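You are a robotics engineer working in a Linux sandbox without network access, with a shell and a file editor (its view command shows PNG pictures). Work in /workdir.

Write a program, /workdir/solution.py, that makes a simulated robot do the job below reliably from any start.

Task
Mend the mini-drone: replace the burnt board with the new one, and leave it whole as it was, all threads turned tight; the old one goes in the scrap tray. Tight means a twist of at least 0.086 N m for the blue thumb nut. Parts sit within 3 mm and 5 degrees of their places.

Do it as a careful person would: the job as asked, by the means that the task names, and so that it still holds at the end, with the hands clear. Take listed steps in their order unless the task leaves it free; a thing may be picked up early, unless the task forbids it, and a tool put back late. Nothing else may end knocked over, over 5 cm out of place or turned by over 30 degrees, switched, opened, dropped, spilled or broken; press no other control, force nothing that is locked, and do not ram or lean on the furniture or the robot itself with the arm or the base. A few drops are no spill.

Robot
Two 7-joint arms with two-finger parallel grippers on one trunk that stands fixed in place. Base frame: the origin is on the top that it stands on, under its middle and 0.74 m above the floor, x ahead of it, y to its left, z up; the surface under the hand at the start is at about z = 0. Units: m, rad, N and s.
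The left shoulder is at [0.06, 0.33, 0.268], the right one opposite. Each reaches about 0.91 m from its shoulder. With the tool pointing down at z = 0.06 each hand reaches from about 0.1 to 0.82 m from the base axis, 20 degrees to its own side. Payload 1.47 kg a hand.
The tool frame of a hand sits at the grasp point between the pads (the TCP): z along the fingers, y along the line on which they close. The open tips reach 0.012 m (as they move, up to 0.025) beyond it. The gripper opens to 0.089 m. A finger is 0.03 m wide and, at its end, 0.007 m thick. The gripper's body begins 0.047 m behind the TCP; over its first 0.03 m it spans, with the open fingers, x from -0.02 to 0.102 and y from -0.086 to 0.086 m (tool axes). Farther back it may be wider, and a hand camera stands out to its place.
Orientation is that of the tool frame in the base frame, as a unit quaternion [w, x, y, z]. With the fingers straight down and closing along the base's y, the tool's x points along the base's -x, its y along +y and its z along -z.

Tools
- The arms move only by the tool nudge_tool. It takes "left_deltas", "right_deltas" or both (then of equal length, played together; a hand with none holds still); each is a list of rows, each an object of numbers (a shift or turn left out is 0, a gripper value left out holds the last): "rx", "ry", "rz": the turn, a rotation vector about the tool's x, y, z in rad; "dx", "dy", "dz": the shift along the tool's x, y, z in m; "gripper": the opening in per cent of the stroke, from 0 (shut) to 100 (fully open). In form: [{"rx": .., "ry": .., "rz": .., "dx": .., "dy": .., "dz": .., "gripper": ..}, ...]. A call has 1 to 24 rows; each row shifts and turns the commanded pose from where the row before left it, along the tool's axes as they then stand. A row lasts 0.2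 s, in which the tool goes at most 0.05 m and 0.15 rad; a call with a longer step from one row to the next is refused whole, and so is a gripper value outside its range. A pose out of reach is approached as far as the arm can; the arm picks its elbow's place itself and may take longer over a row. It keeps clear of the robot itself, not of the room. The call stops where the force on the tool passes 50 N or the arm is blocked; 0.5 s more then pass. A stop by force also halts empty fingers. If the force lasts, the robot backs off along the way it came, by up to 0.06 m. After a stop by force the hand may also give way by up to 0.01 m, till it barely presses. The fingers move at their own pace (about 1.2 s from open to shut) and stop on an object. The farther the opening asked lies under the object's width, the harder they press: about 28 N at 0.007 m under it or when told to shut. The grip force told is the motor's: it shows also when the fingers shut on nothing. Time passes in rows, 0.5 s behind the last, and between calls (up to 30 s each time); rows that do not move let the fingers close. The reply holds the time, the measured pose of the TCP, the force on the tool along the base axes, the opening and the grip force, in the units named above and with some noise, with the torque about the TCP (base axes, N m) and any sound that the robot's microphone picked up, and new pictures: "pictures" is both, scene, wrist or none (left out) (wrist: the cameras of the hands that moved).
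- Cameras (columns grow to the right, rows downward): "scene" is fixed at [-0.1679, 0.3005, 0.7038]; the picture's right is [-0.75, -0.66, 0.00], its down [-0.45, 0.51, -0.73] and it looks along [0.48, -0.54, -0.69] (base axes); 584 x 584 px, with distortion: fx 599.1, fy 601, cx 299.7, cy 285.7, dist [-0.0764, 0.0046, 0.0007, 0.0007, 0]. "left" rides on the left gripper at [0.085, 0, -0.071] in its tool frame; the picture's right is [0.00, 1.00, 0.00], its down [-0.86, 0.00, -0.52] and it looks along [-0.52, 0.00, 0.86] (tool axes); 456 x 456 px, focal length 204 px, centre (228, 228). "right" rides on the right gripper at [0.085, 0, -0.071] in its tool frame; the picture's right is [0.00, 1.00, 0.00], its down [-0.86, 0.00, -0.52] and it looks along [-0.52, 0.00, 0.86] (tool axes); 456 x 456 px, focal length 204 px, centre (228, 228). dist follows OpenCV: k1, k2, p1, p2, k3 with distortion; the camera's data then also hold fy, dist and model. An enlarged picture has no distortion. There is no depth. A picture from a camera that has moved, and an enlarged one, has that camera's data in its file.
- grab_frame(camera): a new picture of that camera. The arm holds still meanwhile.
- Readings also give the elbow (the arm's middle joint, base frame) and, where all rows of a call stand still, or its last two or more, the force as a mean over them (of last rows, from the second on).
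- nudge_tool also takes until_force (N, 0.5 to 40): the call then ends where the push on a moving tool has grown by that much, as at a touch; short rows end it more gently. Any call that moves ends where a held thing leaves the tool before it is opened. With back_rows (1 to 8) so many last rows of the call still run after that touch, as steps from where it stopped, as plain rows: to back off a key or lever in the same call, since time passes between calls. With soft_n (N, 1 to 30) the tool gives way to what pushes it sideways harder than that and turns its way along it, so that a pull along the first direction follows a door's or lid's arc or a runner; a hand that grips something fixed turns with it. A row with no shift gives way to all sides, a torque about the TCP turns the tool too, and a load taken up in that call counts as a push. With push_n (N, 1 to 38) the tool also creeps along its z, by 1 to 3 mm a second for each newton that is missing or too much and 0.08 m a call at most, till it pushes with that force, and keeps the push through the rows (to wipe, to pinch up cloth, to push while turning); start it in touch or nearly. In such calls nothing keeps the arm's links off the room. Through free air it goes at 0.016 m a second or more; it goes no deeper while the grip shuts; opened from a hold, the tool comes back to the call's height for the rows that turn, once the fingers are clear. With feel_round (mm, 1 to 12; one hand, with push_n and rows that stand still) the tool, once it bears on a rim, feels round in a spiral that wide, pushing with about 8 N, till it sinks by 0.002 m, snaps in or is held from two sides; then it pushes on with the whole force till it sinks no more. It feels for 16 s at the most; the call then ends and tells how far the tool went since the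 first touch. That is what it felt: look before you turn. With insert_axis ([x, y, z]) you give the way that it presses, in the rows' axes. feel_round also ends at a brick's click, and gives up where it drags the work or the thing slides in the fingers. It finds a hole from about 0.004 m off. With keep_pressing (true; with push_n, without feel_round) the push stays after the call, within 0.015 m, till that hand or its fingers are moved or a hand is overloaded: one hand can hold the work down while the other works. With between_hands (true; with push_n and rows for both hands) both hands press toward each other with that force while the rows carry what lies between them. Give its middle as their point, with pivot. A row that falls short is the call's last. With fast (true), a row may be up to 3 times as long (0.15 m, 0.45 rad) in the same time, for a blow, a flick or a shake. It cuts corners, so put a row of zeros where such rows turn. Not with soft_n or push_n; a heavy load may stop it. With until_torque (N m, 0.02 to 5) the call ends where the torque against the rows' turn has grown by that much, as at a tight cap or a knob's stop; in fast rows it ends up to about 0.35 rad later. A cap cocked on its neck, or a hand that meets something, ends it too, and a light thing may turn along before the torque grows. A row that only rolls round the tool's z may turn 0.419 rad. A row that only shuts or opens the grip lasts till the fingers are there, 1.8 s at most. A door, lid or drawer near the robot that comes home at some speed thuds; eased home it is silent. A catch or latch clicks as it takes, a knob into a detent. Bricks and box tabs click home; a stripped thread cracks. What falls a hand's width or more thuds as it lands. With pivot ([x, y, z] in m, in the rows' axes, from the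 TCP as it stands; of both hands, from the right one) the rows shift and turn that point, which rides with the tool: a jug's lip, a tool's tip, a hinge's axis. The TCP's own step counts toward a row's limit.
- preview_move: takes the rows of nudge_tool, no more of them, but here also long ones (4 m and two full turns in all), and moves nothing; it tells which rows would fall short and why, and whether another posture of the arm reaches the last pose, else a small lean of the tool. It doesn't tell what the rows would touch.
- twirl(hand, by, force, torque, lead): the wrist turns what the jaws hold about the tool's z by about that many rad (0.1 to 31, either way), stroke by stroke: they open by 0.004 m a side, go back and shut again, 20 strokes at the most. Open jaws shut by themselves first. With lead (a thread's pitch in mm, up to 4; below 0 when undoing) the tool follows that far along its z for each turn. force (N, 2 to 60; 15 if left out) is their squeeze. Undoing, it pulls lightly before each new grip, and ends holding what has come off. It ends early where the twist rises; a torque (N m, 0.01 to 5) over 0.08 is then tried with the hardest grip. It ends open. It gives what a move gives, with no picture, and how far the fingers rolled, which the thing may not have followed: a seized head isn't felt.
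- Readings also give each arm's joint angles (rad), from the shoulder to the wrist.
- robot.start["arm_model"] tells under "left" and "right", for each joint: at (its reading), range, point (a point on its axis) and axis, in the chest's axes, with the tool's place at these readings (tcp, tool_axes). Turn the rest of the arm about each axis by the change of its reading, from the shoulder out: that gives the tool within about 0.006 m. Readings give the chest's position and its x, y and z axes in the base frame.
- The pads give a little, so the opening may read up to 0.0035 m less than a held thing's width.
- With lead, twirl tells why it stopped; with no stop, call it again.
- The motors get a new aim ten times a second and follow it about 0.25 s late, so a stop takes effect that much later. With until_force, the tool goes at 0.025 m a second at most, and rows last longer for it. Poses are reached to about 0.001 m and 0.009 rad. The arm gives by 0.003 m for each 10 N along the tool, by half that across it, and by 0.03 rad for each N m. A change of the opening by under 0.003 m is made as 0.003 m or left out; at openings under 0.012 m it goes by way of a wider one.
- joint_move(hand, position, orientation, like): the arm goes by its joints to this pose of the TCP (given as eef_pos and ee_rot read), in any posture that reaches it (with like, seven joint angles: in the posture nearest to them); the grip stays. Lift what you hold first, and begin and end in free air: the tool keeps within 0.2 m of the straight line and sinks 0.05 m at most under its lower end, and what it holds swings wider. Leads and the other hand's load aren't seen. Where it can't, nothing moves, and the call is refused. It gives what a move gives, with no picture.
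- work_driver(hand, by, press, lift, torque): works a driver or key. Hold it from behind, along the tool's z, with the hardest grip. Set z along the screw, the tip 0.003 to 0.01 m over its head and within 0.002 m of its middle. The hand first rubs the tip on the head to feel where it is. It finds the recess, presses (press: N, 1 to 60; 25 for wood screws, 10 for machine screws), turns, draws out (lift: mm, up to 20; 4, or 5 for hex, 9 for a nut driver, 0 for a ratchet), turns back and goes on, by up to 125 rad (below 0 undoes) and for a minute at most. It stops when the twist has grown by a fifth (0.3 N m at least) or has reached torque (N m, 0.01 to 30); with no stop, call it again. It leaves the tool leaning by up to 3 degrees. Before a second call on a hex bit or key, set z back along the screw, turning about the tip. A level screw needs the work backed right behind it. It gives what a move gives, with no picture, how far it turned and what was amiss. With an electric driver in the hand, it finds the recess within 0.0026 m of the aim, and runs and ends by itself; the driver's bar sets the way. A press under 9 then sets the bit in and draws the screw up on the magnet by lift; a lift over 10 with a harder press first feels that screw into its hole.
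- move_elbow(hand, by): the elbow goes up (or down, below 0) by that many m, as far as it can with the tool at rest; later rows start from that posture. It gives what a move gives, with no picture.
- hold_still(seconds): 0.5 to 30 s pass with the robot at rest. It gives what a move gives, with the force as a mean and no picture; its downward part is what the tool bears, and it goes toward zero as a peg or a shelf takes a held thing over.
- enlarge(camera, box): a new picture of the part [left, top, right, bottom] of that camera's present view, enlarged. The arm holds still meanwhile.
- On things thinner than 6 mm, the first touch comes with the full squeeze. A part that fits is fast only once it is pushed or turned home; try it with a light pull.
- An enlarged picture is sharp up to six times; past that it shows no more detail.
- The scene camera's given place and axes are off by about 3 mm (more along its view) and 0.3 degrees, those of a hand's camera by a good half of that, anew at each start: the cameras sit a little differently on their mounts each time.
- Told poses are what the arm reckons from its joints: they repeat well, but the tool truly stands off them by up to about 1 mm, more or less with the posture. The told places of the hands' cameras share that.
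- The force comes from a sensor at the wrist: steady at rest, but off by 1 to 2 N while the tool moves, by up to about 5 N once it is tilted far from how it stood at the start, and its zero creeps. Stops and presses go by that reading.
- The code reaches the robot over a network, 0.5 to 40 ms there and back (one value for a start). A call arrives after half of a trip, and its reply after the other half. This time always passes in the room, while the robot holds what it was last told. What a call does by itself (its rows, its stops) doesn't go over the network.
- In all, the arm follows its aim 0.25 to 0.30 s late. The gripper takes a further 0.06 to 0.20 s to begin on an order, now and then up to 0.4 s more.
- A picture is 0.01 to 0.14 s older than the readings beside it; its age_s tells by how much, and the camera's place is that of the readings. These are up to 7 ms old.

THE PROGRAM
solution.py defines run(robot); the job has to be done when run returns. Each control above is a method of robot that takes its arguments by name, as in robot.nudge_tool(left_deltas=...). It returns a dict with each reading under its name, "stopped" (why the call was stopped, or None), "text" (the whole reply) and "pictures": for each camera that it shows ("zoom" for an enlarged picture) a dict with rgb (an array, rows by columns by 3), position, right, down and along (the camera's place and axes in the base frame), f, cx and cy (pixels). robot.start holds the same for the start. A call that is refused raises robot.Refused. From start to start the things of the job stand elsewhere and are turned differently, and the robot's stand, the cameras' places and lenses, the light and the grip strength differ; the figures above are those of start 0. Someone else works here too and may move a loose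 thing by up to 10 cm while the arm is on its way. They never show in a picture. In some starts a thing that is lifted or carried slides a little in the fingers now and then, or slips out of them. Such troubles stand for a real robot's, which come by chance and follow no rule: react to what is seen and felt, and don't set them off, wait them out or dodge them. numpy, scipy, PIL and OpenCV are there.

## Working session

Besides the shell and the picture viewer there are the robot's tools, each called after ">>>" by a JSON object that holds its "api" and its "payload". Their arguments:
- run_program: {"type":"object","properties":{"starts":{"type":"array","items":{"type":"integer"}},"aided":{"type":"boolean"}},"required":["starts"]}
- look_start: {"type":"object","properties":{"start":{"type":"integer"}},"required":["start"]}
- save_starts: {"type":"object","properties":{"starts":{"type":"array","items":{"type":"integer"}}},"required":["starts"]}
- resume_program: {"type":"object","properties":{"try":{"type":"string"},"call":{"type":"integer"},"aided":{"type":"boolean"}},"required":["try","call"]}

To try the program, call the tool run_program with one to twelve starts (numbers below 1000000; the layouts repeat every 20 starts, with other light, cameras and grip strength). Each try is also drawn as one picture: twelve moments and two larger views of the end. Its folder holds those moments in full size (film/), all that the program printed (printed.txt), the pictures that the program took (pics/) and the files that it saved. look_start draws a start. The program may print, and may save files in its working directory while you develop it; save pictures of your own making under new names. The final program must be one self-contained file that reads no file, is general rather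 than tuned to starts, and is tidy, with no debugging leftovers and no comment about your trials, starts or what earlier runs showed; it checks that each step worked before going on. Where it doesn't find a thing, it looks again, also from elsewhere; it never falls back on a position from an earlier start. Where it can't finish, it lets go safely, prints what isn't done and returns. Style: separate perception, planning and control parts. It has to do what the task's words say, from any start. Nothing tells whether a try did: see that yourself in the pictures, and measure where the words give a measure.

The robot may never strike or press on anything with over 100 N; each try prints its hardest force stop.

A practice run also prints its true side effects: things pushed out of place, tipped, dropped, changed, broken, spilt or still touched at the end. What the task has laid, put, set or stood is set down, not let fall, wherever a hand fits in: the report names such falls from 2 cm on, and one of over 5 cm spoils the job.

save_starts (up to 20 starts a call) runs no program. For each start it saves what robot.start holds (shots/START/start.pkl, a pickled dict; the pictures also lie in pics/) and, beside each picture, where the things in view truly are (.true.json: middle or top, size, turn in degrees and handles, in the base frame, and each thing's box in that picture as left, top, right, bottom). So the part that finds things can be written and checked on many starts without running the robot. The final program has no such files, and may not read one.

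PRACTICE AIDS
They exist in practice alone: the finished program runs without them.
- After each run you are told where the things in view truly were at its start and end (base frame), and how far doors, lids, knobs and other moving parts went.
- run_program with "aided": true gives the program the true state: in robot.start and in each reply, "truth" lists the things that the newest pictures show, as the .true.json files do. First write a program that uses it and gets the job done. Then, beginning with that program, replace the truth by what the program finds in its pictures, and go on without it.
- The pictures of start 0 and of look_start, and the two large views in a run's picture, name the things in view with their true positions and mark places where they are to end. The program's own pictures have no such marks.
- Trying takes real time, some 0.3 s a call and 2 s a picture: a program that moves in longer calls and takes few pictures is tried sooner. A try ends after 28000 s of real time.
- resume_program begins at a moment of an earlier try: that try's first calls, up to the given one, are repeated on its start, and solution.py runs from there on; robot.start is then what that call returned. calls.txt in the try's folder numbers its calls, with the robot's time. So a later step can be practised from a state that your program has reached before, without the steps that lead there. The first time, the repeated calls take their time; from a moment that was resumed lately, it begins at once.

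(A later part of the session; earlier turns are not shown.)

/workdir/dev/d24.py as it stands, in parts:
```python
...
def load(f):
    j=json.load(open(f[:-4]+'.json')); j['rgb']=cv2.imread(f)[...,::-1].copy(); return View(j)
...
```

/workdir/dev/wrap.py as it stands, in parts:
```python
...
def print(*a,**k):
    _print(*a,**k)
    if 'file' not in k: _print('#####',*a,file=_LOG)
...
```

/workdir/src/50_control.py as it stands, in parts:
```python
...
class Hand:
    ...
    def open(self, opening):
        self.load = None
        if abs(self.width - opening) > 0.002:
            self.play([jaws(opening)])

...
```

```bash
cd /workdir && grep -v "fit board\|^    go" runs/059_start15/log.txt | cut -c1-200 | awk '/^179 /{f=1} f' | grep -v "truth \(blue\|burnt\|drone can\)" | sed -n 1,75p
```

```text
179 grab_frame {'camera': 'left'}
      truth ducted frame [0.21, -0.158, 0.03] -88.0 0 [0.0, 0.061]
      truth new board [0.28, -0.228, 0.028] 88.0 46 [0.009, 0.048]
##### drop [(280, -228, 28, 't', 46)] 179
180 move_ 0  {'hand': 'left', 'by': 0.2} t=313.4 [0.2855, -0.2354, 0.1355] q7 1.253 [1.4, 0.6, -0.3, 1.5, 0.2, 1.0, 1.3] E [0.105, 0.134, 0.487] w 0.0503 F [0.0, 0.1, 0.3] T [-0.03, -0.01, 0.0] left h
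181 preview 3 ok
182 nudge 7   t=315.4 [0.226, -0.2454, 0.1149] q7 1.358 w 0.0503 F [0.13, -0.11, 0.23] T [0.0, 0.0, -0.01] 
183 enlarge {'camera': 'left', 'box': [164, 77, 290, 203]}
      truth ducted frame [0.21, -0.158, 0.03] -88.0 0 [0.0, 0.061]
      truth new board [0.28, -0.228, 0.028] 88.0 46 [0.009, 0.048]
184 nudge 7   t=317.4 [0.2854, -0.2355, 0.115] q7 1.257 w 0.0503 F [-0.18, -0.08, 0.56] T [0.0, -0.02, 0.0] 
185 enlarge {'camera': 'left', 'box': [174, 153, 280, 259]}
      truth ducted frame [0.21, -0.158, 0.03] -88.0 0 [0.0, 0.061]
      truth new board [0.28, -0.228, 0.028] 88.0 46 [0.009, 0.048]
186 preview 5 ok
187 nudge 1 [52]  t=336.9 [0.2854, -0.2355, 0.115] q7 1.257 w 0.0464 F [-0.13, -0.15, 0.56] T [0.03, -0.03, 0.0] 
188 nudge 14   t=340.3 [0.2337, -0.1545, 0.1106] q7 2.065 E [-0.029, 0.1761, 0.5059] w 0.0464 F [0.16, -0.29, 0.34] T [0.01, 0.01, 0.02] 
189 hold_ 0  {'seconds': 0.5} t=341.3 [0.2337, -0.1546, 0.1107] q7 2.063 E [-0.0291, 0.1761, 0.507] w 0.0464 F [0.11, -0.1, 0.42] T [0.02, 0.01, 0.03] 
    weight 0.08
190 enlarge {'camera': 'left', 'box': [189, 165, 265, 241]}
      truth ducted frame [0.21, -0.158, 0.03] -88.0 0 [0.0, 0.061]
      truth new board [0.28, -0.228, 0.028] 88.0 46 [0.009, 0.048]
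191 nudge 6   t=343.1 [0.254, -0.1843, 0.0862] q7 2.094 w 0.0467 F [3.3, -0.75, 12.34] T [0.27, 0.02, 0.0] 
192 nudge 5   t=344.6 [0.2501, -0.1833, 0.0813] q7 2.096 w 0.0476 F [3.69, -1.36, 11.66] T [0.23, 0.04, -0.02] 
193 nudge 8  {'until_force': 3.0} t=345.8 [0.2499, -0.1846, 0.0821] q7 2.112 w 0.0485 F [-1.5, 1.4, 5.7] T [0.17, 0.08, 0.03] stopped in row 3 (left hand): the force on the tool changed by as much as 
#####   recover the fingers met something by the new board 193
194 nudge 1 [63]  t=347.2 [0.2504, -0.1876, 0.0873] q7 2.11 w 0.0571 F [-0.15, -1.79, 7.28] T [0.16, 0.07, 0.04] 
195 nudge 5   t=348.8 [0.2506, -0.1839, 0.1286] q7 2.037 w 0.0568 F [0.0, -0.3, 0.3] T [0.03, 0.02, 0.02] 
196 nudge 9  {'until_force': 6} t=351.2 [0.2644, -0.1455, 0.128] q7 2.007 [2.3, 0.5, -1.2, 2.6, -0.6, -0.5, 2.0] w 0.0568 F [0.0, -0.3, 0.3] T [0.03, 0.01, 0.03] 
197 nudge 2   t=352.1 [0.2643, -0.1458, 0.1339] q7 1.995 w 0.0568 F [0.1, -0.2, 0.3] T [0.02, 0.01, 0.01] 
198 nudge 1 [100]  t=353.5 [0.2642, -0.1457, 0.1347] q7 1.993 w 0.0887 F [0.05, -0.19, 0.33] T [0.01, 0.0, 0.02] 
199 move_ 0  {'hand': 'left', 'by': 0.2} t=354.7 [0.2642, -0.1458, 0.1345] q7 1.518 [2.1, 0.3, -1.0, 2.6, -0.1, -0.4, 1.5] E [0.0371, 0.2141, 0.541] w 0.0887 F [-0.1, -0.3, 0.4] T [0.04, 0.0, 0.03] le
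200 preview 4 ok
201 nudge 11   t=357.5 [0.219, -0.2279, 0.1378] q7 1.155 w 0.0887 F [-0.18, 0.0, 0.39] T [-0.01, -0.04, 0.0] 
202 enlarge {'camera': 'left', 'box': [162, 78, 288, 204]}
      truth ducted frame [0.204, -0.152, 0.03] -87.0 0 [0.0, 0.061]
      truth new board [0.275, -0.222, 0.028] 87.0 47 [0.009, 0.048]
203 nudge 7   t=359.5 [0.2788, -0.2298, 0.1377] q7 1.052 w 0.0887 F [-0.04, -0.15, 0.48] T [-0.01, -0.03, 0.0] 
204 enlarge {'camera': 'left', 'box': [172, 154, 278, 260]}
      truth ducted frame [0.204, -0.152, 0.03] -87.0 0 [0.0, 0.061]
      truth new board [0.275, -0.222, 0.028] 87.0 47 [0.009, 0.048]
205 preview 4 ok
206 nudge 1 [52]  t=370.2 [0.2789, -0.2298, 0.1377] q7 1.052 w 0.0464 F [-0.14, -0.07, 0.39] T [0.02, -0.02, 0.01] 
207 nudge 11   t=373.0 [0.2294, -0.1471, 0.1104] q7 1.717 w 0.0464 F [0.01, -0.22, 0.48] T [0.04, 0.02, 0.01] 
208 hold_ 0  {'seconds': 0.5} t=374.0 [0.2294, -0.1471, 0.1104] q7 1.717 E [-0.0029, 0.1899, 0.5229] w 0.0464 F [0.1, -0.21, 0.56] T [0.06, 0.02, 0.02] 
    weight -0.14
209 enlarge {'camera': 'left', 'box': [188, 165, 264, 241]}
      truth ducted frame [0.204, -0.152, 0.03] -87.0 0 [0.0, 0.061]
      truth new board [0.275, -0.222, 0.028] 87.0 47 [0.009, 0.048]
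210 nudge 6   t=375.8 [0.2497, -0.1766, 0.0868] q7 1.798 w 0.0461 F [3.11, -0.48, 11.47] T [0.29, 0.04, -0.03] 
211 nudge 5   t=377.3 [0.246, -0.1764, 0.0836] q7 1.829 w 0.0461 F [3.77, -1.91, 16.51] T [0.37, 0.08, 0.0] 
212 nudge 9  {'until_force': 3.0} t=378.4 [0.247, -0.1775, 0.0846] q7 1.822 w 0.0467 F [0.4, -0.2, 4.2] T [0.12, 0.04, 0.01] stopped in row 3 (left hand): the force on the tool changed by as much as w
#####   recover the fingers met something by the new board 212
213 nudge 1 [61]  t=379.6 [0.2471, -0.1794, 0.087] q7 1.822 w 0.0541 F [0.88, -1.92, 6.49] T [0.14, 0.09, 0.03] 
214 nudge 6   t=381.3 [0.2461, -0.1763, 0.131] q7 1.712 w 0.0547 F [0.0, 0.0, 0.5] T [0.02, 0.02, 0.01] 
215 nudge 1 [100]  t=382.7 [0.2461, -0.1763, 0.131] q7 1.712 w 0.0887 F [0.13, -0.1, 0.41] T [0.0, 0.0, 0.01] 
216 move_ 0  {'hand': 'left', 'by': 0.2} t=383.7 [0.2465, -0.1764, 0.131] q7 1.534 [2.1, 0.3, -0.9, 2.6, -0.1, -0.4, 1.5] E [0.0282, 0.1969, 0.5321] w 0.0887 F [0.2, -0.1, 0.3] T [0.02, 0.02, 0.0] lef
217 nudge 11   t=387.1 [0.3198, -0.0008, 0.3295] q7 -1.063 w 0.0887 F [0.2, -0.1, 0.6] T [0.04, 0.04, 0.0] 
218 joint 0  {'hand': 'left', 'position': [np.float64(0.32), np.float64(0.0), 0.33]} t=390.5 [0.3199, -0.0001, 0.3302] q7 -0.007 [0.9, -0.2, 0.0, 2.0, 0.0, 1.4, -0.0] E [0.0549, 0.335, 0.5657] w 0.088
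219 nudge 10   t=393.1 [0.2998, -0.0503, 0.3297] q7 -0.559 w 0.0887 F [-0.09, -0.09, 0.41] T [0.01, -0.03, 0.0] 
220 grab_frame {'camera': 'left'}
      truth ducted frame [0.194, -0.148, 0.03] -87.0 0 [0.0, 0.061]
      truth new board [0.265, -0.218, 0.028] 87.0 47 [0.009, 0.048]
221 nudge 16   t=396.9 [0.3303, -0.0803, 0.3294] q7 0.99 E [0.097, 0.2759, 0.5581] w 0.0887 F [-0.19, -0.14, 0.51] T [0.0, -0.03, 0.0] 
222 grab_frame {'camera': 'left'}
      truth ducted frame [0.194, -0.148, 0.03] -87.0 0 [0.0, 0.061]
      truth new board [0.265, -0.218, 0.028] 87.0 47 [0.009, 0.048]
    survey ('[193.5 -147.5 33.0] y-180.0 t0.0', '[277.2 -352.4 12.0] y86.7 t0.0', '[278.2 9.5 8.0] y93.9 t0.0')
223 preview 5 ok
224 nudge 14   t=403.1 [0.2139, -0.2215, 0.1379] q7 1.358 E [0.1212, 0.1709, 0.5117] w 0.0887 F [-0.26, 0.0, 0.45] T [-0.02, -0.05, 0.0] 
225 enlarge {'camera': 'left', 'box': [165, 78, 291, 204]}
      truth ducted frame [0.194, -0.148, 0.03] -87.0 0 [0.0, 0.061]
      truth new board [0.265, -0.218, 0.028] 87.0 47 [0.009, 0.048]
226 nudge 7   t=405.0 [0.2744, -0.2217, 0.1383] q7 1.255 w 0.0887 F [-0.2, 0.02, 0.45] T [-0.03, -0.07, 0.0] 
227 enlarge {'camera': 'left', 'box': [174, 155, 280, 261]}
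```

```bash
cd /workdir && grep -v "fit board\|^    go" runs/059_start13/log.txt | cut -c1-200 | awk '/^44 /{f=1} f' | grep -v "truth \(blue\|burnt\|drone can\)" | sed -n 1,30p; ls runs/059_start13/pics | head -40
```

```text
44 grab_frame {'camera': 'left'}
      truth ducted frame [0.19, -0.119, 0.03] -78.0 0 [0.0, 0.061]
      truth new board [0.255, -0.229, 0.017] 32.0 90 [0.0, 0.034]
##### drop [(255, -229, 17, 't', 90)] 44
45 move_ 0  {'hand': 'left', 'by': 0.2} t=76.2 [0.2756, -0.1957, 0.1354] q7 1.051 [0.9, 0.4, 0.4, 1.8, -0.2, 1.0, 1.1] E [0.1559, 0.189, 0.512] w 0.0504 F [-0.2, 0.0, 0.0] T [-0.02, -0.03, -0.01] left
46 preview 3 ok
47 nudge 7   t=78.2 [0.2171, -0.1801, 0.1151] q7 1.143 w 0.0504 F [-0.12, -0.2, -0.13] T [0.03, -0.03, 0.0] 
48 enlarge {'camera': 'left', 'box': [165, 75, 291, 201]}
      truth ducted frame [0.19, -0.119, 0.03] -78.0 0 [0.0, 0.061]
      truth new board [0.255, -0.229, 0.017] 32.0 90 [0.0, 0.034]
49 nudge 7   t=80.2 [0.2756, -0.1961, 0.1152] q7 1.059 w 0.0504 F [0.03, 0.04, 0.1] T [-0.01, 0.02, 0.01] 
50 enlarge {'camera': 'left', 'box': [174, 152, 280, 258]}
      truth ducted frame [0.19, -0.119, 0.03] -78.0 0 [0.0, 0.061]
      truth new board [0.255, -0.229, 0.017] 32.0 90 [0.0, 0.034]
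    on_edge None
51 preview 4 ok
52 nudge 11   t=113.0 [0.2172, -0.1811, 0.2304] q7 1.094 w 0.0504 F [0.02, 0.03, -0.11] T [-0.02, 0.04, 0.0] 
53 enlarge {'camera': 'left', 'box': [106, 18, 348, 260]}
      truth ducted frame [0.19, -0.119, 0.03] -78.0 0 [0.0, 0.061]
      truth new board [0.255, -0.229, 0.017] 32.0 90 [0.0, 0.034]
54 nudge 7   t=115.0 [0.2752, -0.1962, 0.23] q7 1.025 w 0.0504 F [0.26, -0.17, 0.27] T [0.02, 0.03, -0.01] 
55 enlarge {'camera': 'left', 'box': [124, 103, 329, 308]}
      truth ducted frame [0.19, -0.119, 0.03] -78.0 0 [0.0, 0.061]
      truth new board [0.255, -0.229, 0.017] 32.0 90 [0.0, 0.034]
    colours_near [[254.0, -230.0]]
56 preview 4 ok
57 nudge 11   t=117.9 [0.2233, -0.1785, 0.1147] q7 0.389 w 0.0504 F [0.06, -0.36, -0.13] T [0.02, -0.01, 0.0] 
58 enlarge {'camera': 'left', 'box': [165, 76, 291, 202]}
      truth ducted frame [0.19, -0.119, 0.03] -78.0 0 [0.0, 0.061]
      truth new board [0.255, -0.229, 0.017] 32.0 90 [0.0, 0.034]
000_left.json
000_left.png
000_right.json
000_right.png
000_scene.json
000_scene.png
002_left.json
002_left.png
007_left.json
007_left.png
010_left.json
010_left.png
014_zoom.json
014_zoom.png
016_zoom.json
016_zoom.png
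018_zoom.json
018_zoom.png
021_zoom.json
021_zoom.png
023_zoom.json
023_zoom.png
027_left.json
027_left.png
030_left.json
030_left.png
034_zoom.json
034_zoom.png
037_zoom.json
037_zoom.png
043_zoom.json
043_zoom.png
048_zoom.json
048_zoom.png
050_zoom.json
050_zoom.png
055_left.json
055_left.png
060_zoom.json
060_zoom.png
```

```bash
cd /workdir && for s in 5 7 12 3; do echo == $s; grep "#####" runs/059_start$s/log.txt | cut -c1-160; done
```

```text
== 5
##### drop [(309, -52, 5, 't', 180)] 46
#####   laid [(377, 11, 17, 't', 90)] 72
#####   recover the arm didn't get through: stopped in row 16 (left hand): the arm was blocked; the commanded pose is now the measured one 90
#####   laid [(355, -217, 5, 't', 0)] 112
##### drop [(288, -248, 35, 't', 0)] 138
##### drop [(292, -61, 5, 't', 0)] 159
#####   laid [(357, -206, 5, 't', 0)] 185
##### drop [(271, -239, 28, 't', 37)] 205
#####   recover the fingers met something by the new board 220
#####   recover the fingers met something by the new board 237
#####   recover the fingers met something by the new board 259
#####   laid [(378, -8, 5, 't', 0)] 289
##### drop [(286, -77, 36, 't', 5)] 309
#####   laid [(179, 2, 5, 't', 0)] 336
== 7
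##### drop [(324, -209, 35, 't', 0)] 46
##### drop [(346, 103, 5, 't', 0)] 67
##### drop [(349, -43, 35, 't', 6)] 98
##### drop [(286, -231, 12, 't', 29)] 119
#####   recover the fingers met something by the new board 134
#####   recover the fingers met something by the new board 150
#####   recover the arm didn't get through: out of reach 172
##### drop [(309, -196, 36, 't', 5)] 198
#####   laid [(409, -39, 5, 't', 0)] 225
== 12
##### drop [(418, -28, 17, 't', 90)] 44
#####   laid [(294, 108, 5, 't', 0)] 81
##### drop [(322, -66, 36, 't', 6)] 102
##### drop [(310, -53, 34, 't', 22)] 123
#####   recover there is no room for the new board 200
#####   laid [(501, 187, 5, 't', 0)] 249
##### drop [(189, -30, 37, 't', 5)] 271
##### drop [(373, -44, 5, 't', 180)] 292
#####   laid [(348, 129, 17, 't', 90)] 320
#####   laid [(295, 127, 5, 't', 0)] 344
#####   laid [(367, -80, 5, 't', 0)] 371
== 3
##### drop [(314, -187, 36, 't', 5)] 44
##### drop [(262, 44, 17, 't', 90)] 65
#####   laid [(327, 140, 5, 't', 0)] 102
#####   laid [(336, -259, 5, 't', 0)] 129
##### drop [(317, -181, 36, 't', 4)] 150
##### drop [(334, 22, 5, 't', 180)] 171
#####   laid [(139, 97, 17, 't', 90)] 208
#####   laid [(137, 98, 5, 't', 0)] 232
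##### drop [(307, 19, 5, 't', 180)] 252
#####   laid [(524, 171, 17, 't', 90)] 279
#####   laid [(504, 161, 5, 't', 0)] 303
#####   laid [(337, -260, 5, 't', 0)] 330
```

```bash
cd /workdir && grep -v "fit board\|^    go" runs/059_start13/log.txt | cut -c1-170 | awk '/^58 /{f=1} f' | grep -v "truth" | sed -n 1,16p; grep "#####" runs/059_start13/log.txt; ls runs/059_start13/pics | sed -n 40,60p
```

```text
58 enlarge {'camera': 'left', 'box': [165, 76, 291, 202]}
59 nudge 7   t=119.9 [0.2539, -0.2296, 0.1144] q7 0.384 w 0.0504 F [0.18, -0.24, -0.25] T [-0.02, -0.01, 0.0] 
60 enlarge {'camera': 'left', 'box': [175, 152, 281, 258]}
    on_edge (array([ 255.5717, -230.5269,   20.75  ]), array([-0.3827,  0.9237,  0.0208]))
#####   recover the new board is out of reach 60
61 nudge 1 [66]  t=150.9 [0.2539, -0.2296, 0.1144] q7 0.384 w 0.0584 F [0.05, 0.06, -0.27] T [-0.03, 0.02, 0.0] 
62 nudge 3   t=152.1 [0.254, -0.23, 0.1354] q7 0.375 w 0.0584 F [0.1, -0.1, -0.1] T [0.0, 0.01, 0.0] 
63 nudge 1 [100]  t=153.4 [0.2539, -0.23, 0.1353] q7 0.375 w 0.0888 F [-0.1, -0.14, -0.08] T [-0.01, -0.02, 0.0] 
64 move_ 0  {'hand': 'left', 'by': 0.2} t=154.5 [0.2542, -0.23, 0.1355] q7 0.267 [1.1, 0.5, 0.2, 1.6, -0.1, 1.0, 0.3] E [0.1379, 0.1599, 0.499] w 0.0888 F [0.4, -0.1, 0.0
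65 preview 3 ok
66 nudge 7   t=156.5 [0.2254, -0.1792, 0.1316] q7 0.279 w 0.0888 F [0.01, -0.08, 0.25] T [0.0, -0.03, 0.0] 
67 enlarge {'camera': 'left', 'box': [166, 77, 291, 202]}
68 nudge 7   t=158.5 [0.2555, -0.231, 0.1308] q7 0.269 w 0.0888 F [0.31, -0.03, 0.17] T [-0.01, 0.05, 0.0] 
69 enlarge {'camera': 'left', 'box': [174, 153, 280, 259]}
    on_edge (array([ 255.7152, -230.5843,   21.25  ]), array([-0.3734,  0.9274,  0.0208]))
#####   recover the new board is out of reach 69
##### drop [(255, -229, 17, 't', 90)] 44
#####   recover the new board is out of reach 60
#####   recover the new board is out of reach 69
#####   recover the new board is out of reach 83
#####   recover the new board is out of reach 91
##### LOST [(255, -229, 17, 't', 90)]
060_zoom.png
062_zoom.json
062_zoom.png
066_zoom.json
066_zoom.png
068_zoom.json
068_zoom.png
072_zoom.json
072_zoom.png
074_zoom.json
074_zoom.png
082_zoom.json
082_zoom.png
084_zoom.json
084_zoom.png
092_left.json
092_left.png
095_left.json
095_left.png
098_zoom.json
098_zoom.png
```

```bash
cd /workdir && grep -v "fit board\|^    go" runs/059_start12/log.txt | cut -c1-170 | awk '/^123 /{f=1} f' | grep -v "truth \(blue\|burnt\|drone can\|ducted\)" | sed -n 1,120p
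```

```text
123 grab_frame {'camera': 'left'}
      truth new board [0.31, -0.053, 0.034] -26.0 22 [0.022, 0.046]
##### drop [(310, -53, 34, 't', 22)] 123
124 move_ 0  {'hand': 'left', 'by': 0.2} t=243.1 [0.3142, -0.048, 0.135] q7 -1.091 [1.3, 0.1, -0.3, 2.2, 0.0, 0.8, -1.1] E [0.0958, 0.2641, 0.5561] w 0.0504 F [-0.1, -0.8
125 preview 3 ok
126 nudge 7   t=245.1 [0.3415, 0.0057, 0.1148] q7 -1.196 w 0.0504 F [-0.14, -0.56, 0.06] T [0.08, -0.04, 0.0] 
127 enlarge {'camera': 'left', 'box': [164, 76, 290, 202]}
      truth new board [0.31, -0.053, 0.034] -26.0 22 [0.022, 0.046]
128 nudge 7   t=247.1 [0.3139, -0.0479, 0.1144] q7 -1.112 w 0.0504 F [-0.14, -0.5, 0.29] T [0.08, -0.02, 0.0] 
129 enlarge {'camera': 'left', 'box': [174, 153, 280, 259]}
      truth new board [0.31, -0.053, 0.034] -26.0 22 [0.022, 0.046]
130 preview 3 ok
131 nudge 1 [52]  t=261.0 [0.314, -0.0479, 0.1144] q7 -1.112 w 0.0464 F [-0.21, -0.6, 0.26] T [0.09, -0.04, -0.01] 
132 nudge 6   t=262.8 [0.3117, -0.0523, 0.1111] q7 -1.059 w 0.0464 F [-0.29, -0.52, 0.21] T [0.09, -0.06, 0.0] 
133 hold_ 0  {'seconds': 0.5} t=263.8 [0.3117, -0.0523, 0.111] q7 -1.059 E [0.0959, 0.247, 0.5521] w 0.0464 F [-0.35, -0.54, 0.25] T [0.09, -0.06, 0.0] 
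    weight 0.14
134 enlarge {'camera': 'left', 'box': [190, 183, 267, 260]}
      truth new board [0.31, -0.053, 0.034] -26.0 22 [0.022, 0.046]
135 nudge 6   t=265.6 [0.3108, -0.0523, 0.0678] q7 -1.103 w 0.0464 F [-0.22, -0.94, 0.19] T [0.13, -0.05, 0.0] 
136 nudge 8  {'until_force': 3.0} t=267.8 [0.3111, -0.0527, 0.0564] q7 -1.117 w 0.0464 F [-0.3, -0.6, 0.4] T [0.1, -0.05, 0.0] 
    held_as [-0.7519 -0.0014 26.3563] 19.9
137 nudge 1 [0]  t=269.0 [0.3107, -0.053, 0.0577] q7 -1.121 w 0.0353 F [-0.95, 0.06, 2.51] T [0.06, -0.01, -0.02] 
138 enlarge {'camera': 'left', 'box': [174, 215, 281, 322]}
      truth new board [0.308, -0.059, 0.029] -31.0 39 [0.013, 0.046]
    check_grip (inf, array([-0.7519, -0.0014, 26.3563]), np.float64(19.9))
139 nudge 7   t=271.1 [0.3112, -0.0526, 0.0969] q7 -1.07 w 0.0353 F [-0.1, -0.3, -0.2] T [0.05, -0.02, 0.0] 
140 enlarge {'camera': 'left', 'box': [174, 215, 281, 322]}
      truth new board [0.308, -0.059, 0.069] -31.0 39 [0.052, 0.085]
    check_grip (inf, array([-0.7519, -0.0014, 26.3563]), np.float64(19.9))
141 preview 6 ok
142 nudge 23   t=278.3 [0.3593, -0.0661, 0.0697] q7 0.801 E [0.098, 0.216, 0.5399] w 0.0353 F [0.08, -0.51, 0.37] T [0.07, 0.03, 0.01] 
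143 enlarge {'camera': 'left', 'box': [174, 215, 281, 322]}
      truth new board [0.374, -0.073, 0.046] 62.0 21 [0.033, 0.058]
    check_grip (inf, array([-0.7519, -0.0014, 26.3563]), np.float64(19.9))
144 nudge 7  {'until_force': 6} t=280.4 [0.359, -0.066, 0.0393] q7 0.798 [1.4, 0.3, -0.5, 2.4, -0.2, 0.1, 0.8] w 0.0353 F [-0.3, -0.3, 0.7] T [0.07, 0.0, 0.02] 
145 nudge 5   t=281.9 [0.3589, -0.066, 0.0368] q7 0.798 w 0.0353 F [-0.08, -0.34, 0.5] T [0.07, 0.03, 0.01] 
146 nudge 12  {'until_force': 3.0} t=283.0 [0.3591, -0.0662, 0.0367] q7 0.798 w 0.0353 F [-0.4, -0.3, 1.0] T [0.09, -0.04, 0.03] stopped in row 3 (left hand): the force o
    lower 11.66
147 nudge 4   t=284.4 [0.3595, -0.066, 0.0762] q7 0.806 w 0.0353 F [-0.2, -0.5, 0.4] T [0.09, 0.0, 0.02] 
148 preview 6 ok
149 nudge 21   t=290.0 [0.3952, 0.1011, 0.0696] q7 2.136 E [0.1081, 0.242, 0.5489] w 0.0353 F [0.4, -0.45, -0.52] T [0.07, 0.02, 0.01] 
150 enlarge {'camera': 'left', 'box': [174, 215, 281, 322]}
      truth new board [0.401, 0.115, 0.045] 153.0 21 [0.033, 0.058]
    check_grip (inf, array([-0.7519, -0.0014, 26.3563]), np.float64(19.9))
151 nudge 7  {'until_force': 6} t=292.1 [0.3953, 0.101, 0.0399] q7 2.122 [1.4, 0.3, -0.6, 2.4, -0.3, 0.7, 2.1] w 0.0353 F [0.2, -0.3, -0.4] T [0.06, 0.03, 0.02] 
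152 nudge 5   t=293.7 [0.3954, 0.1008, 0.0369] q7 2.121 w 0.0353 F [0.2, -0.17, -0.23] T [0.05, 0.04, 0.02] 
153 nudge 12  {'until_force': 3.0} t=294.7 [0.3955, 0.1006, 0.0368] q7 2.121 w 0.0353 F [0.2, -0.1, 0.1] T [0.04, 0.01, 0.0] stopped in row 2 (left hand): the force on th
    lower 11.76
154 nudge 4   t=296.1 [0.3949, 0.1014, 0.0765] q7 2.142 w 0.0353 F [0.2, -0.3, -0.8] T [0.08, 0.01, 0.02] 
155 preview 4 ok
156 nudge 15   t=300.4 [0.2841, 0.1009, 0.0697] q7 2.737 E [0.093, 0.2829, 0.5601] w 0.0353 F [0.23, -0.79, -0.81] T [0.11, 0.02, 0.0] 
157 enlarge {'camera': 'left', 'box': [174, 215, 281, 322]}
      truth new board [0.282, 0.117, 0.045] -178.0 20 [0.033, 0.058]
    check_grip (inf, array([-0.7519, -0.0014, 26.3563]), np.float64(19.9))
158 nudge 7  {'until_force': 6} t=302.5 [0.2842, 0.1006, 0.0404] q7 2.716 [1.4, 0.1, -0.5, 2.5, -0.2, 0.8, 2.7] w 0.0353 F [0.0, -0.5, -0.5] T [0.08, 0.01, 0.0] 
159 nudge 5   t=304.1 [0.2843, 0.1003, 0.0368] q7 2.712 w 0.0353 F [0.04, -0.4, -0.52] T [0.05, 0.01, 0.0] 
160 nudge 12  {'until_force': 3.0} t=305.1 [0.2845, 0.1001, 0.0367] q7 2.712 w 0.0353 F [-0.1, -0.5, 0.0] T [0.07, -0.01, -0.01] stopped in row 2 (left hand): the force o
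    lower 11.66
161 nudge 4   t=306.5 [0.2839, 0.1005, 0.0769] q7 2.74 w 0.0353 F [0.1, -0.6, -1.0] T [0.13, 0.01, -0.01] 
162 preview 6 ok
163 nudge 24   t=312.6 [0.3072, -0.2602, 0.0705] q7 1.567 E [0.106, 0.1042, 0.4559] w 0.0353 F [-0.08, -0.24, -0.11] T [0.02, 0.03, 0.0] 
164 nudge 1   t=313.4 [0.3072, -0.2602, 0.0706] q7 1.567 w 0.0353 F [0.04, -0.18, 0.15] T [0.04, 0.02, 0.02] 
165 enlarge {'camera': 'left', 'box': [174, 215, 281, 322]}
      truth new board [0.322, -0.259, 0.046] 93.0 21 [0.034, 0.059]
    check_grip (inf, array([-0.7519, -0.0014, 26.3563]), np.float64(19.9))
166 nudge 7  {'until_force': 6} t=315.5 [0.306, -0.2604, 0.0403] q7 1.588 [1.4, 0.8, -0.2, 1.5, -0.3, 0.8, 1.6] w 0.0353 F [0.0, -0.3, 0.0] T [0.04, 0.01, 0.01] 
167 nudge 5   t=317.1 [0.3058, -0.2603, 0.0373] q7 1.59 w 0.0353 F [0.08, -0.25, -0.02] T [0.05, 0.02, 0.01] 
168 nudge 12  {'until_force': 3.0} t=318.1 [0.3058, -0.2607, 0.0369] q7 1.59 w 0.0353 F [-0.2, -0.2, 0.6] T [0.03, -0.03, 0.01] stopped in row 3 (left hand): the force on
    lower 11.86
169 nudge 3   t=319.3 [0.3067, -0.2597, 0.0774] q7 1.566 w 0.0353 F [0.2, -0.3, -0.2] T [0.04, 0.02, 0.0] 
170 preview 5 ok
171 nudge 24   t=325.4 [0.332, 0.1229, 0.0694] q7 2.335 E [0.0941, 0.2991, 0.5621] w 0.0353 F [0.63, -0.71, -0.78] T [0.1, 0.06, 0.02] 
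172 nudge 2   t=326.4 [0.332, 0.1227, 0.0695] q7 2.335 w 0.0353 F [0.45, -0.46, -0.52] T [0.09, 0.07, 0.03] 
173 enlarge {'camera': 'left', 'box': [174, 215, 281, 322]}
      truth new board [0.338, 0.137, 0.045] 153.0 21 [0.033, 0.058]
    check_grip (inf, array([-0.7519, -0.0014, 26.3563]), np.float64(19.9))
174 nudge 7  {'until_force': 6} t=328.4 [0.3324, 0.1215, 0.0392] q7 2.346 [1.3, 0.1, -0.5, 2.6, -0.5, 0.7, 2.3] w 0.0353 F [0.2, -0.4, -0.3] T [0.06, 0.03, 0.02] 
175 nudge 5   t=330.0 [0.3325, 0.1216, 0.0368] q7 2.347 w 0.0353 F [0.27, -0.3, -0.28] T [0.02, 0.02, 0.01] 
176 nudge 12  {'until_force': 3.0} t=331.0 [0.3325, 0.1215, 0.0368] q7 2.346 w 0.0353 F [0.2, -0.4, 0.1] T [0.05, 0.04, 0.02] stopped in row 2 (left hand): the force on t
    lower 11.76
177 nudge 4   t=332.4 [0.3324, 0.1218, 0.0763] q7 2.332 w 0.0353 F [0.3, -0.2, -0.6] T [0.06, 0.03, 0.01] 
178 preview 4 ok
179 nudge 19   t=337.4 [0.4864, 0.177, 0.0696] q7 1.457 E [0.131, 0.2568, 0.548] w 0.0353 F [0.38, -0.4, -0.28] T [0.04, 0.04, 0.02] 
180 enlarge {'camera': 'left', 'box': [174, 215, 281, 322]}
      truth new board [0.499, 0.186, 0.045] 123.0 21 [0.033, 0.058]
    check_grip (inf, array([-0.7519, -0.0014, 26.3563]), np.float64(19.9))
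181 nudge 7  {'until_force': 6} t=339.5 [0.4859, 0.1766, 0.0398] q7 1.45 [1.1, 0.3, -0.7, 2.5, -0.4, 0.3, 1.4] w 0.0353 F [0.1, -0.1, -0.1] T [0.01, 0.03, 0.01] 
182 nudge 5   t=341.1 [0.4858, 0.1766, 0.037] q7 1.449 w 0.0353 F [0.22, -0.26, -0.12] T [0.04, 0.03, 0.01] 
183 nudge 12  {'until_force': 3.0} t=342.1 [0.486, 0.1764, 0.0367] q7 1.45 w 0.0353 F [0.0, -0.1, 0.8] T [0.04, 0.03, 0.01] stopped in row 2 (left hand): the force on the
    lower 11.66
184 nudge 4   t=343.5 [0.4859, 0.177, 0.0761] q7 1.464 w 0.0353 F [0.1, 0.0, -0.7] T [0.02, 0.0, 0.0] 
185 preview 10 ok
186 nudge 24   t=349.3 [0.1977, -0.0726, 0.1612] q7 -0.724 E [0.2151, 0.39, 0.5149] w 0.0353 F [-0.5, -0.9, 0.7] T [0.17, -0.09, -0.01] 
187 nudge 15   t=353.8 [0.0912, -0.1321, 0.0704] q7 -2.21 E [0.0319, 0.1949, 0.532] w 0.0353 F [-0.28, -1.24, 0.04] T [0.16, -0.05, -0.06] 
188 enlarge {'camera': 'left', 'box': [174, 215, 281, 322]}
      truth new board [0.075, -0.134, 0.046] -87.0 21 [0.034, 0.059]
    check_grip (inf, array([-0.7519, -0.0014, 26.3563]), np.float64(19.9))
189 nudge 7  {'until_force': 6} t=355.9 [0.0915, -0.1319, 0.0412] q7 -2.278 [2.0, 0.4, -0.6, 2.2, 0.8, 0.8, -2.3] w 0.0353 F [-0.4, -1.0, 0.1] T [0.15, -0.07, -0.06] 
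190 nudge 5   t=357.4 [0.0918, -0.1316, 0.038] q7 -2.293 w 0.0353 F [-0.39, -1.12, 0.07] T [0.12, -0.06, -0.06] 
191 nudge 12  {'until_force': 3.0} t=358.8 [0.0919, -0.1316, 0.0362] q7 -2.297 w 0.0353 F [-0.3, -1.0, 0.0] T [0.14, -0.04, -0.07] stopped in row 4 (left hand): the force
    lower 11.16
192 nudge 4   t=360.1 [0.092, -0.1317, 0.0767] q7 -2.194 w 0.0353 F [-0.6, -1.0, 0.0] T [0.15, -0.08, -0.06] 
193 preview 8 ok
194 nudge 24   t=365.9 [0.3496, -0.1502, 0.1135] q7 0.183 E [-0.0182, 0.1351, 0.4791] w 0.0353 F [-0.1, -0.7, 0.3] T [0.11, -0.01, 0.03] 
195 nudge 6   t=367.7 [0.3493, -0.1501, 0.0698] q7 0.143 w 0.0353 F [-0.1, -0.36, 0.3] T [0.08, 0.02, 0.02] 
196 enlarge {'camera': 'left', 'box': [174, 215, 281, 322]}
      truth new board [0.363, -0.157, 0.046] 63.0 20 [0.033, 0.058]
    check_grip (inf, array([-0.7519, -0.0014, 26.3563]), np.float64(19.9))
197 nudge 7  {'until_force': 6} t=369.8 [0.3491, -0.1499, 0.0399] q7 0.098 [2.0, 0.8, -1.0, 2.1, 0.9, 0.5, 0.1] w 0.0353 F [-0.2, -0.4, 0.6] T [0.07, 0.01, 0.01] 
198 nudge 5   t=371.3 [0.3489, -0.1498, 0.0364] q7 0.094 w 0.0353 F [-0.15, -0.12, 0.48] T [0.05, 0.0, 0.0] 
199 nudge 12  {'until_force': 3.0} t=372.4 [0.349, -0.15, 0.0361] q7 0.094 w 0.0353 F [-0.5, -0.1, 1.1] T [0.05, -0.04, 0.02] stopped in row 3 (left hand): the force on t
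    lower 11.06
200 nudge 4   t=373.8 [0.3494, -0.1498, 0.0764] q7 0.145 w 0.0353 F [-0.3, -0.4, 0.4] T [0.08, -0.02, 0.02] 
#####   recover there is no room for the new board 200
201 nudge 6   t=375.6 [0.3493, -0.1493, 0.1344] q7 0.199 w 0.0353 F [-0.2, -0.4, 0.4] T [0.08, 0.0, 0.01] 
202 move_ 0  {'hand': 'left', 'by': 0.2} t=377.0 [0.3487, -0.1502, 0.1347] q7 0.675 [1.8, 0.3, -0.7, 2.1, 0.0, 0.5, 0.7] E [0.0671, 0.193, 0.5318] w 0.0353 F [-0.3, -0.2,
203 enlarge {'camera': 'left', 'box': [174, 215, 281, 322]}
      truth new board [0.363, -0.157, 0.111] 63.0 20 [0.098, 0.123]
    check_grip (inf, array([-0.7519, -0.0014, 26.3563]), np.float64(19.9))
204 preview 3 ok
```

View /workdir/runs/059_start13/pics/074_zoom.png

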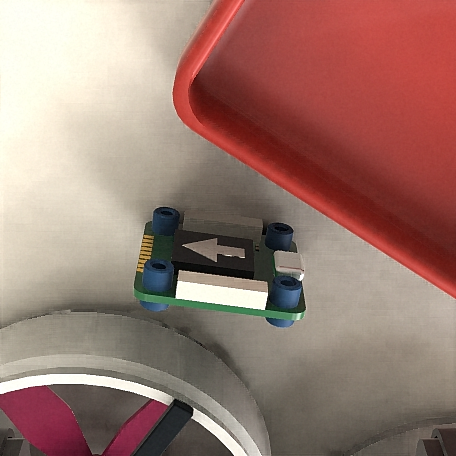

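```bash
cd /workdir && grep -v "fit board" runs/059_start5/log.txt | cut -c1-250 | awk '/^72 /{f=1} f' | grep -v "truth \(blue\|burnt\|drone can\)" | sed -n 1,50p
```

```text
72 grab_frame {'camera': 'left'}
      truth ducted frame [0.211, -0.162, 0.03] -98.0 0 [0.0, 0.061]
      truth new board [0.377, 0.011, 0.017] -97.0 90 [0.0, 0.034]
#####   laid [(377, 11, 17, 't', 90)] 72
73 move_ 0  {'hand': 'left', 'by': 0.2} t=139.4 [0.3701, -0.0476, 0.043] q7 2.669 [1.1, 1.1, 0.0, 1.0, -0.5, 2.0, 2.7] E [0.18, 0.0681, 0.3442] w 0.0463 F [0.0, 0.7, 0.1] T [-0.04, 0.0, -0.02] left hand out of reach, approached as far as the arm can:
74 preview 5 ok
75 nudge 16   t=143.2 [0.3705, -0.0469, 0.1145] q7 2.358 E [0.137, 0.249, 0.5441] w 0.0463 F [-0.08, -0.38, -0.19] T [0.06, -0.05, 0.01] 
    go [0.2, -1.1, 0.0, 0.0, -0.3, 0.0]
76 enlarge {'camera': 'left', 'box': [163, 75, 289, 201]}
      truth ducted frame [0.211, -0.162, 0.03] -98.0 0 [0.0, 0.061]
      truth new board [0.377, 0.011, 0.017] -97.0 90 [0.0, 0.034]
77 nudge 7   t=145.1 [0.3777, 0.0129, 0.114] q7 2.241 w 0.0463 F [-0.02, 0.01, -0.03] T [0.05, 0.02, 0.0] 
    go [-0.0, -0.8, -0.5, -0.0, -0.2, -0.1]
78 enlarge {'camera': 'left', 'box': [174, 153, 280, 259]}
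      truth ducted frame [0.211, -0.162, 0.03] -98.0 0 [0.0, 0.061]
      truth new board [0.377, 0.011, 0.017] -97.0 90 [0.0, 0.034]
    on_edge (array([377.2679,  14.0843,  21.75  ]), array([0.1043, 0.9943, 0.0208]))
79 preview 3 ok
80 nudge 6   t=165.7 [0.3776, 0.0209, 0.0957] q7 2.248 w 0.0463 F [0.14, -0.06, -0.4] T [0.0, 0.0, 0.0] 
    go [-0.4, -0.1, 0.4, -0.1, -0.0, 0.1]
81 hold_ 0  {'seconds': 0.5} t=166.8 [0.3776, 0.0209, 0.0956] q7 2.248 E [0.124, 0.272, 0.553] w 0.0463 F [-0.03, 0.05, -0.26] T [0.0, 0.0, 0.01] 
    weight 0.28
82 nudge 5   t=168.3 [0.3773, 0.0211, 0.0681] q7 2.257 w 0.0463 F [0.22, -0.35, -0.42] T [0.04, 0.04, 0.0] 
    go [-0.7, 0.1, -0.1, -0.2, 0.0, -0.0]
83 nudge 19  {'until_force': 3.0} t=172.6 [0.3777, 0.0202, 0.0396] q7 2.267 E [0.1529, 0.249, 0.5392] w 0.0463 F [0.3, -0.1, 0.0] T [0.02, 0.05, 0.0] 
    held_as [-10.6498   0.      17.929 ] 88.9
84 nudge 1 [0]  t=174.0 [0.3777, 0.0202, 0.0397] q7 2.272 w 0.0343 F [0.15, -0.05, -0.08] T [0.01, 0.01, 0.0] 
85 enlarge {'camera': 'left', 'box': [175, 226, 281, 332]}
      truth ducted frame [0.211, -0.162, 0.03] -98.0 0 [0.0, 0.061]
      truth new board [0.376, 0.011, 0.017] 131.0 90 [0.0, 0.034]
    check_grip (inf, array([-10.6498,   0.    ,  17.929 ]), np.float64(88.9))
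86 nudge 6   t=175.8 [0.3776, 0.0207, 0.0799] q7 2.258 w 0.0343 F [0.2, -0.2, -0.2] T [0.03, 0.03, 0.0] 
87 enlarge {'camera': 'left', 'box': [175, 226, 281, 332]}
      truth ducted frame [0.211, -0.162, 0.03] -98.0 0 [0.0, 0.061]
      truth new board [0.376, 0.011, 0.057] 143.0 90 [0.04, 0.074]
    check_grip (inf, array([-10.6498,   0.    ,  17.929 ]), np.float64(88.9))
88 preview 10 ok
89 nudge 24   t=184.3 [0.3705, -0.1242, 0.1346] q7 1.719 E [0.1429, 0.2479, 0.542] w 0.0343 F [0.1, 0.0, -0.2] T [-0.02, -0.03, 0.03] 
90 nudge 19   t=188.1 [0.3649, -0.2062, 0.0817] q7 1.288 E [0.3118, 0.1719, 0.266] w 0.0343 F [0.6, 0.1, -0.3] T [-0.03, 0.06, -0.03] the left wrist leant on something, up to 15 N | stops so far: 1 | stopped in row 16 (left hand): the arm was blocked
#####   recover the arm didn't get through: stopped in row 16 (left hand): the arm was blocked; the commanded pose is now the measured one 90
91 nudge 6   t=189.8 [0.3635, -0.206, 0.1344] q7 1.342 w 0.0343 F [-0.1, -0.3, -0.7] T [-0.05, 0.05, 0.0] stops so far: 1
92 move_ 0  {'hand': 'left', 'by': 0.2} t=191.1 [0.3637, -0.206, 0.1345] q7 1.119 [0.6, 1.2, 0.0, 0.9, -2.0, -1.3, 1.1] E [0.293, 0.1519, 0.319] w 0.0343 F [0.0, -0.6, -0.5] T [-0.01, 0.04, -0.03] left hand out of reach, approached as far as the arm 
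93 enlarge {'camera': 'left', 'box': [175, 226, 281, 332]}
      truth ducted frame [0.211, -0.162, 0.03] -98.0 0 [0.0, 0.061]
      truth new board [0.354, -0.219, 0.116] -126.0 27 [0.104, 0.128]
    check_grip (inf, array([-10.6498,   0.    ,  17.929 ]), np.float64(88.9))
94 preview 3 fall short: row 2, 3 (row 2: the arm is stretched; short by 0.011 m and 0.0 rad; another posture of the arm reaches the last pose)
95 preview 3 fall short: row 2, 3 (row 2: the arm is stretched; short by 0.043 m and 0.0 rad; another posture of the arm reaches the last pose)
96 preview 3 fall short: row 1, 2, 3 (row 1: the arm is stretched; short by 0.006 m and 0.0 rad; another posture of the arm reaches the last pose)
97 preview 3 fall short: row 1, 2, 3 (row 1: the arm is stretched; short by 0.005 m and 0.0 rad; another posture of the arm reaches the last pose)
```

```bash
cd /workdir && grep -n "def footing" -A14 dev/src_042/40_plan.py; sed -n 88,92p runs/059_start5/calls.txt | cut -c1-300; ls runs/059_start5/pics | tr '\n' ' ' | cut -c1-900; grep -i "side eff" -r runs/059_start5/*.txt | head -3; cat runs/059_start5/pics/104_zoom.json 2>/dev/null | head -30
```

```text
180:def footing(part, grip):
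181-    """The table's pose in the tool frame when the load stands on it; a toppled nut is tipped up as far as it can be."""
182-    if part.model is not NUT or grip[2, 2] < -0.8:
183-        return grip
184-    axes = (FINGERS_DOWN @ turn([0, min(np.arccos(-grip[2, 2]), MOST_PITCH), 0])).T
185-    middle = carry(grip, [0, 0, part.model.size[2] / 2])
186-    return pose(middle - axes[:, 2] * max(part.width / 2, ((middle - fingertips(part)) @ axes[:, 2]).max()), axes)
187-
188-
189-def parking_poses(part, foot, yaw, layout, near, shunned):
190-    """Tool poses that stand the held part on bare table where it can be taken again, best first.
191-
192-    They keep away from the (place, radius) pairs in shunned.
193-    """
194-    half_x, half_y, _ = part.model.size / 2
88 178.8 s preview_move
89 184.3 s nudge_tool
90 188.1 s nudge_tool
91 189.8 s nudge_tool
92 191.1 s move_elbow
000_left.json 000_left.png 000_right.json 000_right.png 000_scene.json 000_scene.png 002_left.json 002_left.png 007_left.json 007_left.png 010_left.json 010_left.png 014_zoom.json 014_zoom.png 016_zoom.json 016_zoom.png 019_zoom.json 019_zoom.png 021_zoom.json 021_zoom.png 024_zoom.json 024_zoom.png 028_left.json 028_left.png 030_left.json 030_left.png 034_zoom.json 034_zoom.png 036_zoom.json 036_zoom.png 044_zoom.json 044_zoom.png 049_zoom.json 049_zoom.png 051_zoom.json 051_zoom.png 057_left.json 057_left.png 062_zoom.json 062_zoom.png 064_zoom.json 064_zoom.png 071_zoom.json 071_zoom.png 075_zoom.json 075_zoom.png 078_zoom.json 078_zoom.png 082_zoom.json 082_zoom.png 089_left.json 089_left.png 093_zoom.json 093_zoom.png 096_zoom.json 096_zoom.png 105_zoom.json 105_zoom.png 107_zoom.json 107_zoom.png 114_zoom.json 114_zoom.png 128_zoom.json 128_zoom.png 135_left.json 135_left.png 145_z
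```

```bash
cd /workdir && grep -n "MOST_PITCH =" dev/src_042/*.py; for n in 105 107 114; do python -c "
import json,numpy as np
d=json.load(open('runs/059_start5/pics/${n}_zoom.json')); print({k:np.round(v,3).tolist() if not isinstance(v,(str,dict)) else v for k,v in d.items()})"; done; grep -v "fit board" runs/059_start5/log.txt | cut -c1-250 | awk '/^97 /{f=1} f' | grep -v "truth" | sed -n 1,22p
```

```text
dev/src_042/40_plan.py:16:MOST_PITCH = 1.1          # with the camera up, before the wrist comes too near the table
{'position': [0.386, 0.105, 0.11], 'right': [0.995, -0.104, -0.003], 'down': [-0.088, -0.853, 0.514], 'along': [-0.057, -0.511, -0.858], 'f': 875.2, 'cx': 228.0, 'cy': 8.6, 'age_s': 0.024}
{'position': [0.386, 0.105, 0.15], 'right': [0.995, -0.104, -0.003], 'down': [-0.088, -0.853, 0.515], 'along': [-0.056, -0.511, -0.857], 'f': 875.2, 'cx': 228.0, 'cy': 8.6, 'age_s': 0.042}
{'position': [0.378, -0.186, 0.242], 'right': [-0.807, 0.591, -0.002], 'down': [0.504, 0.686, -0.524], 'along': [-0.308, -0.424, -0.852], 'f': 875.2, 'cx': 228.0, 'cy': 8.6, 'age_s': 0.029}
97 preview 3 fall short: row 1, 2, 3 (row 1: the arm is stretched; short by 0.005 m and 0.0 rad; another posture of the arm reaches the last pose)
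98 preview 3 fall short: row 1, 2, 3 (row 1: the arm is stretched; short by 0.008 m and 0.0 rad; another posture of the arm reaches the last pose)
99 preview 3 fall short: row 1, 2, 3 (row 1: the arm is stretched; short by 0.016 m and 0.0 rad; another posture of the arm reaches the last pose)
100 preview 3 fall short: row 2, 3 (row 2: the arm is stretched; short by 0.022 m and 0.0 rad; another posture of the arm reaches the last pose)
101 preview 3 fall short: row 1, 2, 3 (row 1: the arm is stretched; short by 0.014 m and 0.0 rad; another posture of the arm reaches the last pose)
102 preview 3 fall short: row 1, 2, 3 (row 1: the arm is stretched; short by 0.019 m and 0.0 rad; another posture of the arm reaches the last pose)
103 preview 3 fall short: row 1, 2, 3 (row 1: the arm is stretched; short by 0.024 m and 0.0 rad; another posture of the arm reaches the last pose)
104 preview 3 ok
105 nudge 8   t=196.5 [0.364, -0.2055, 0.0694] q7 1.061 w 0.0343 F [-0.05, -0.76, -0.8] T [-0.02, 0.05, -0.05] the left wrist leant on something, up to 7 N | stops so far: 1
    go [-0.7, 0.4, -0.6, -0.2, 0.1, -0.2]
106 enlarge {'camera': 'left', 'box': [175, 226, 281, 332]}
    check_grip (inf, array([-10.6498,   0.    ,  17.929 ]), np.float64(88.9))
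107 nudge 7  {'until_force': 6} t=198.7 [0.3638, -0.2056, 0.0398] q7 1.087 [0.7, 1.5, -0.0, 0.6, -2.0, -1.3, 1.1] w 0.0343 F [0.0, -0.8, -0.9] T [-0.03, 0.07, -0.05] the left wrist leant on something, up to 13 N | stops so far: 1
108 nudge 5   t=200.4 [0.3642, -0.2056, 0.0364] q7 1.138 w 0.0343 F [-0.03, -0.39, -0.42] T [-0.06, 0.06, -0.01] stops so far: 1
    go [-0.5, 0.3, -0.6, -0.1, 0.1, -0.2]
109 nudge 12  {'until_force': 3.0} t=202.7 [0.3631, -0.2051, 0.0301] q7 1.115 w 0.0343 F [-0.5, -0.6, 0.8] T [-0.04, 0.06, 0.02] the left wrist leant on something, up to 4 N | stops so far: 1 | stopped in row 9 (left hand): the force on the tool chan
    lower 5.06
110 nudge 1 [52]  t=203.6 [0.3631, -0.2051, 0.03] q7 1.115 w 0.0456 F [-0.32, -0.38, -0.17] T [0.0, 0.0, 0.02] stops so far: 1
111 nudge 4   t=205.0 [0.3828, -0.1777, 0.0497] q7 1.004 w 0.0456 F [-0.1, -0.8, -0.6] T [0.0, 0.05, -0.04] the left wrist leant on something, up to 13 N | stops so far: 1
112 grab_frame {'camera': 'left'}
#####   laid [(355, -217, 5, 't', 0)] 112
113 move_ 0  {'hand': 'left', 'by': 0.2} t=205.8 [0.383, -0.1776, 0.0498] q7 1.004 [0.6, 1.5, -0.1, 0.7, -1.8, -1.4, 1.0] E [0.301, 0.1568, 0.2491] w 0.0456 F [0.0, -0.7, -0.4] T [0.0, 0.05, -0.03] left hand out of reach, approached as far as the arm
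```

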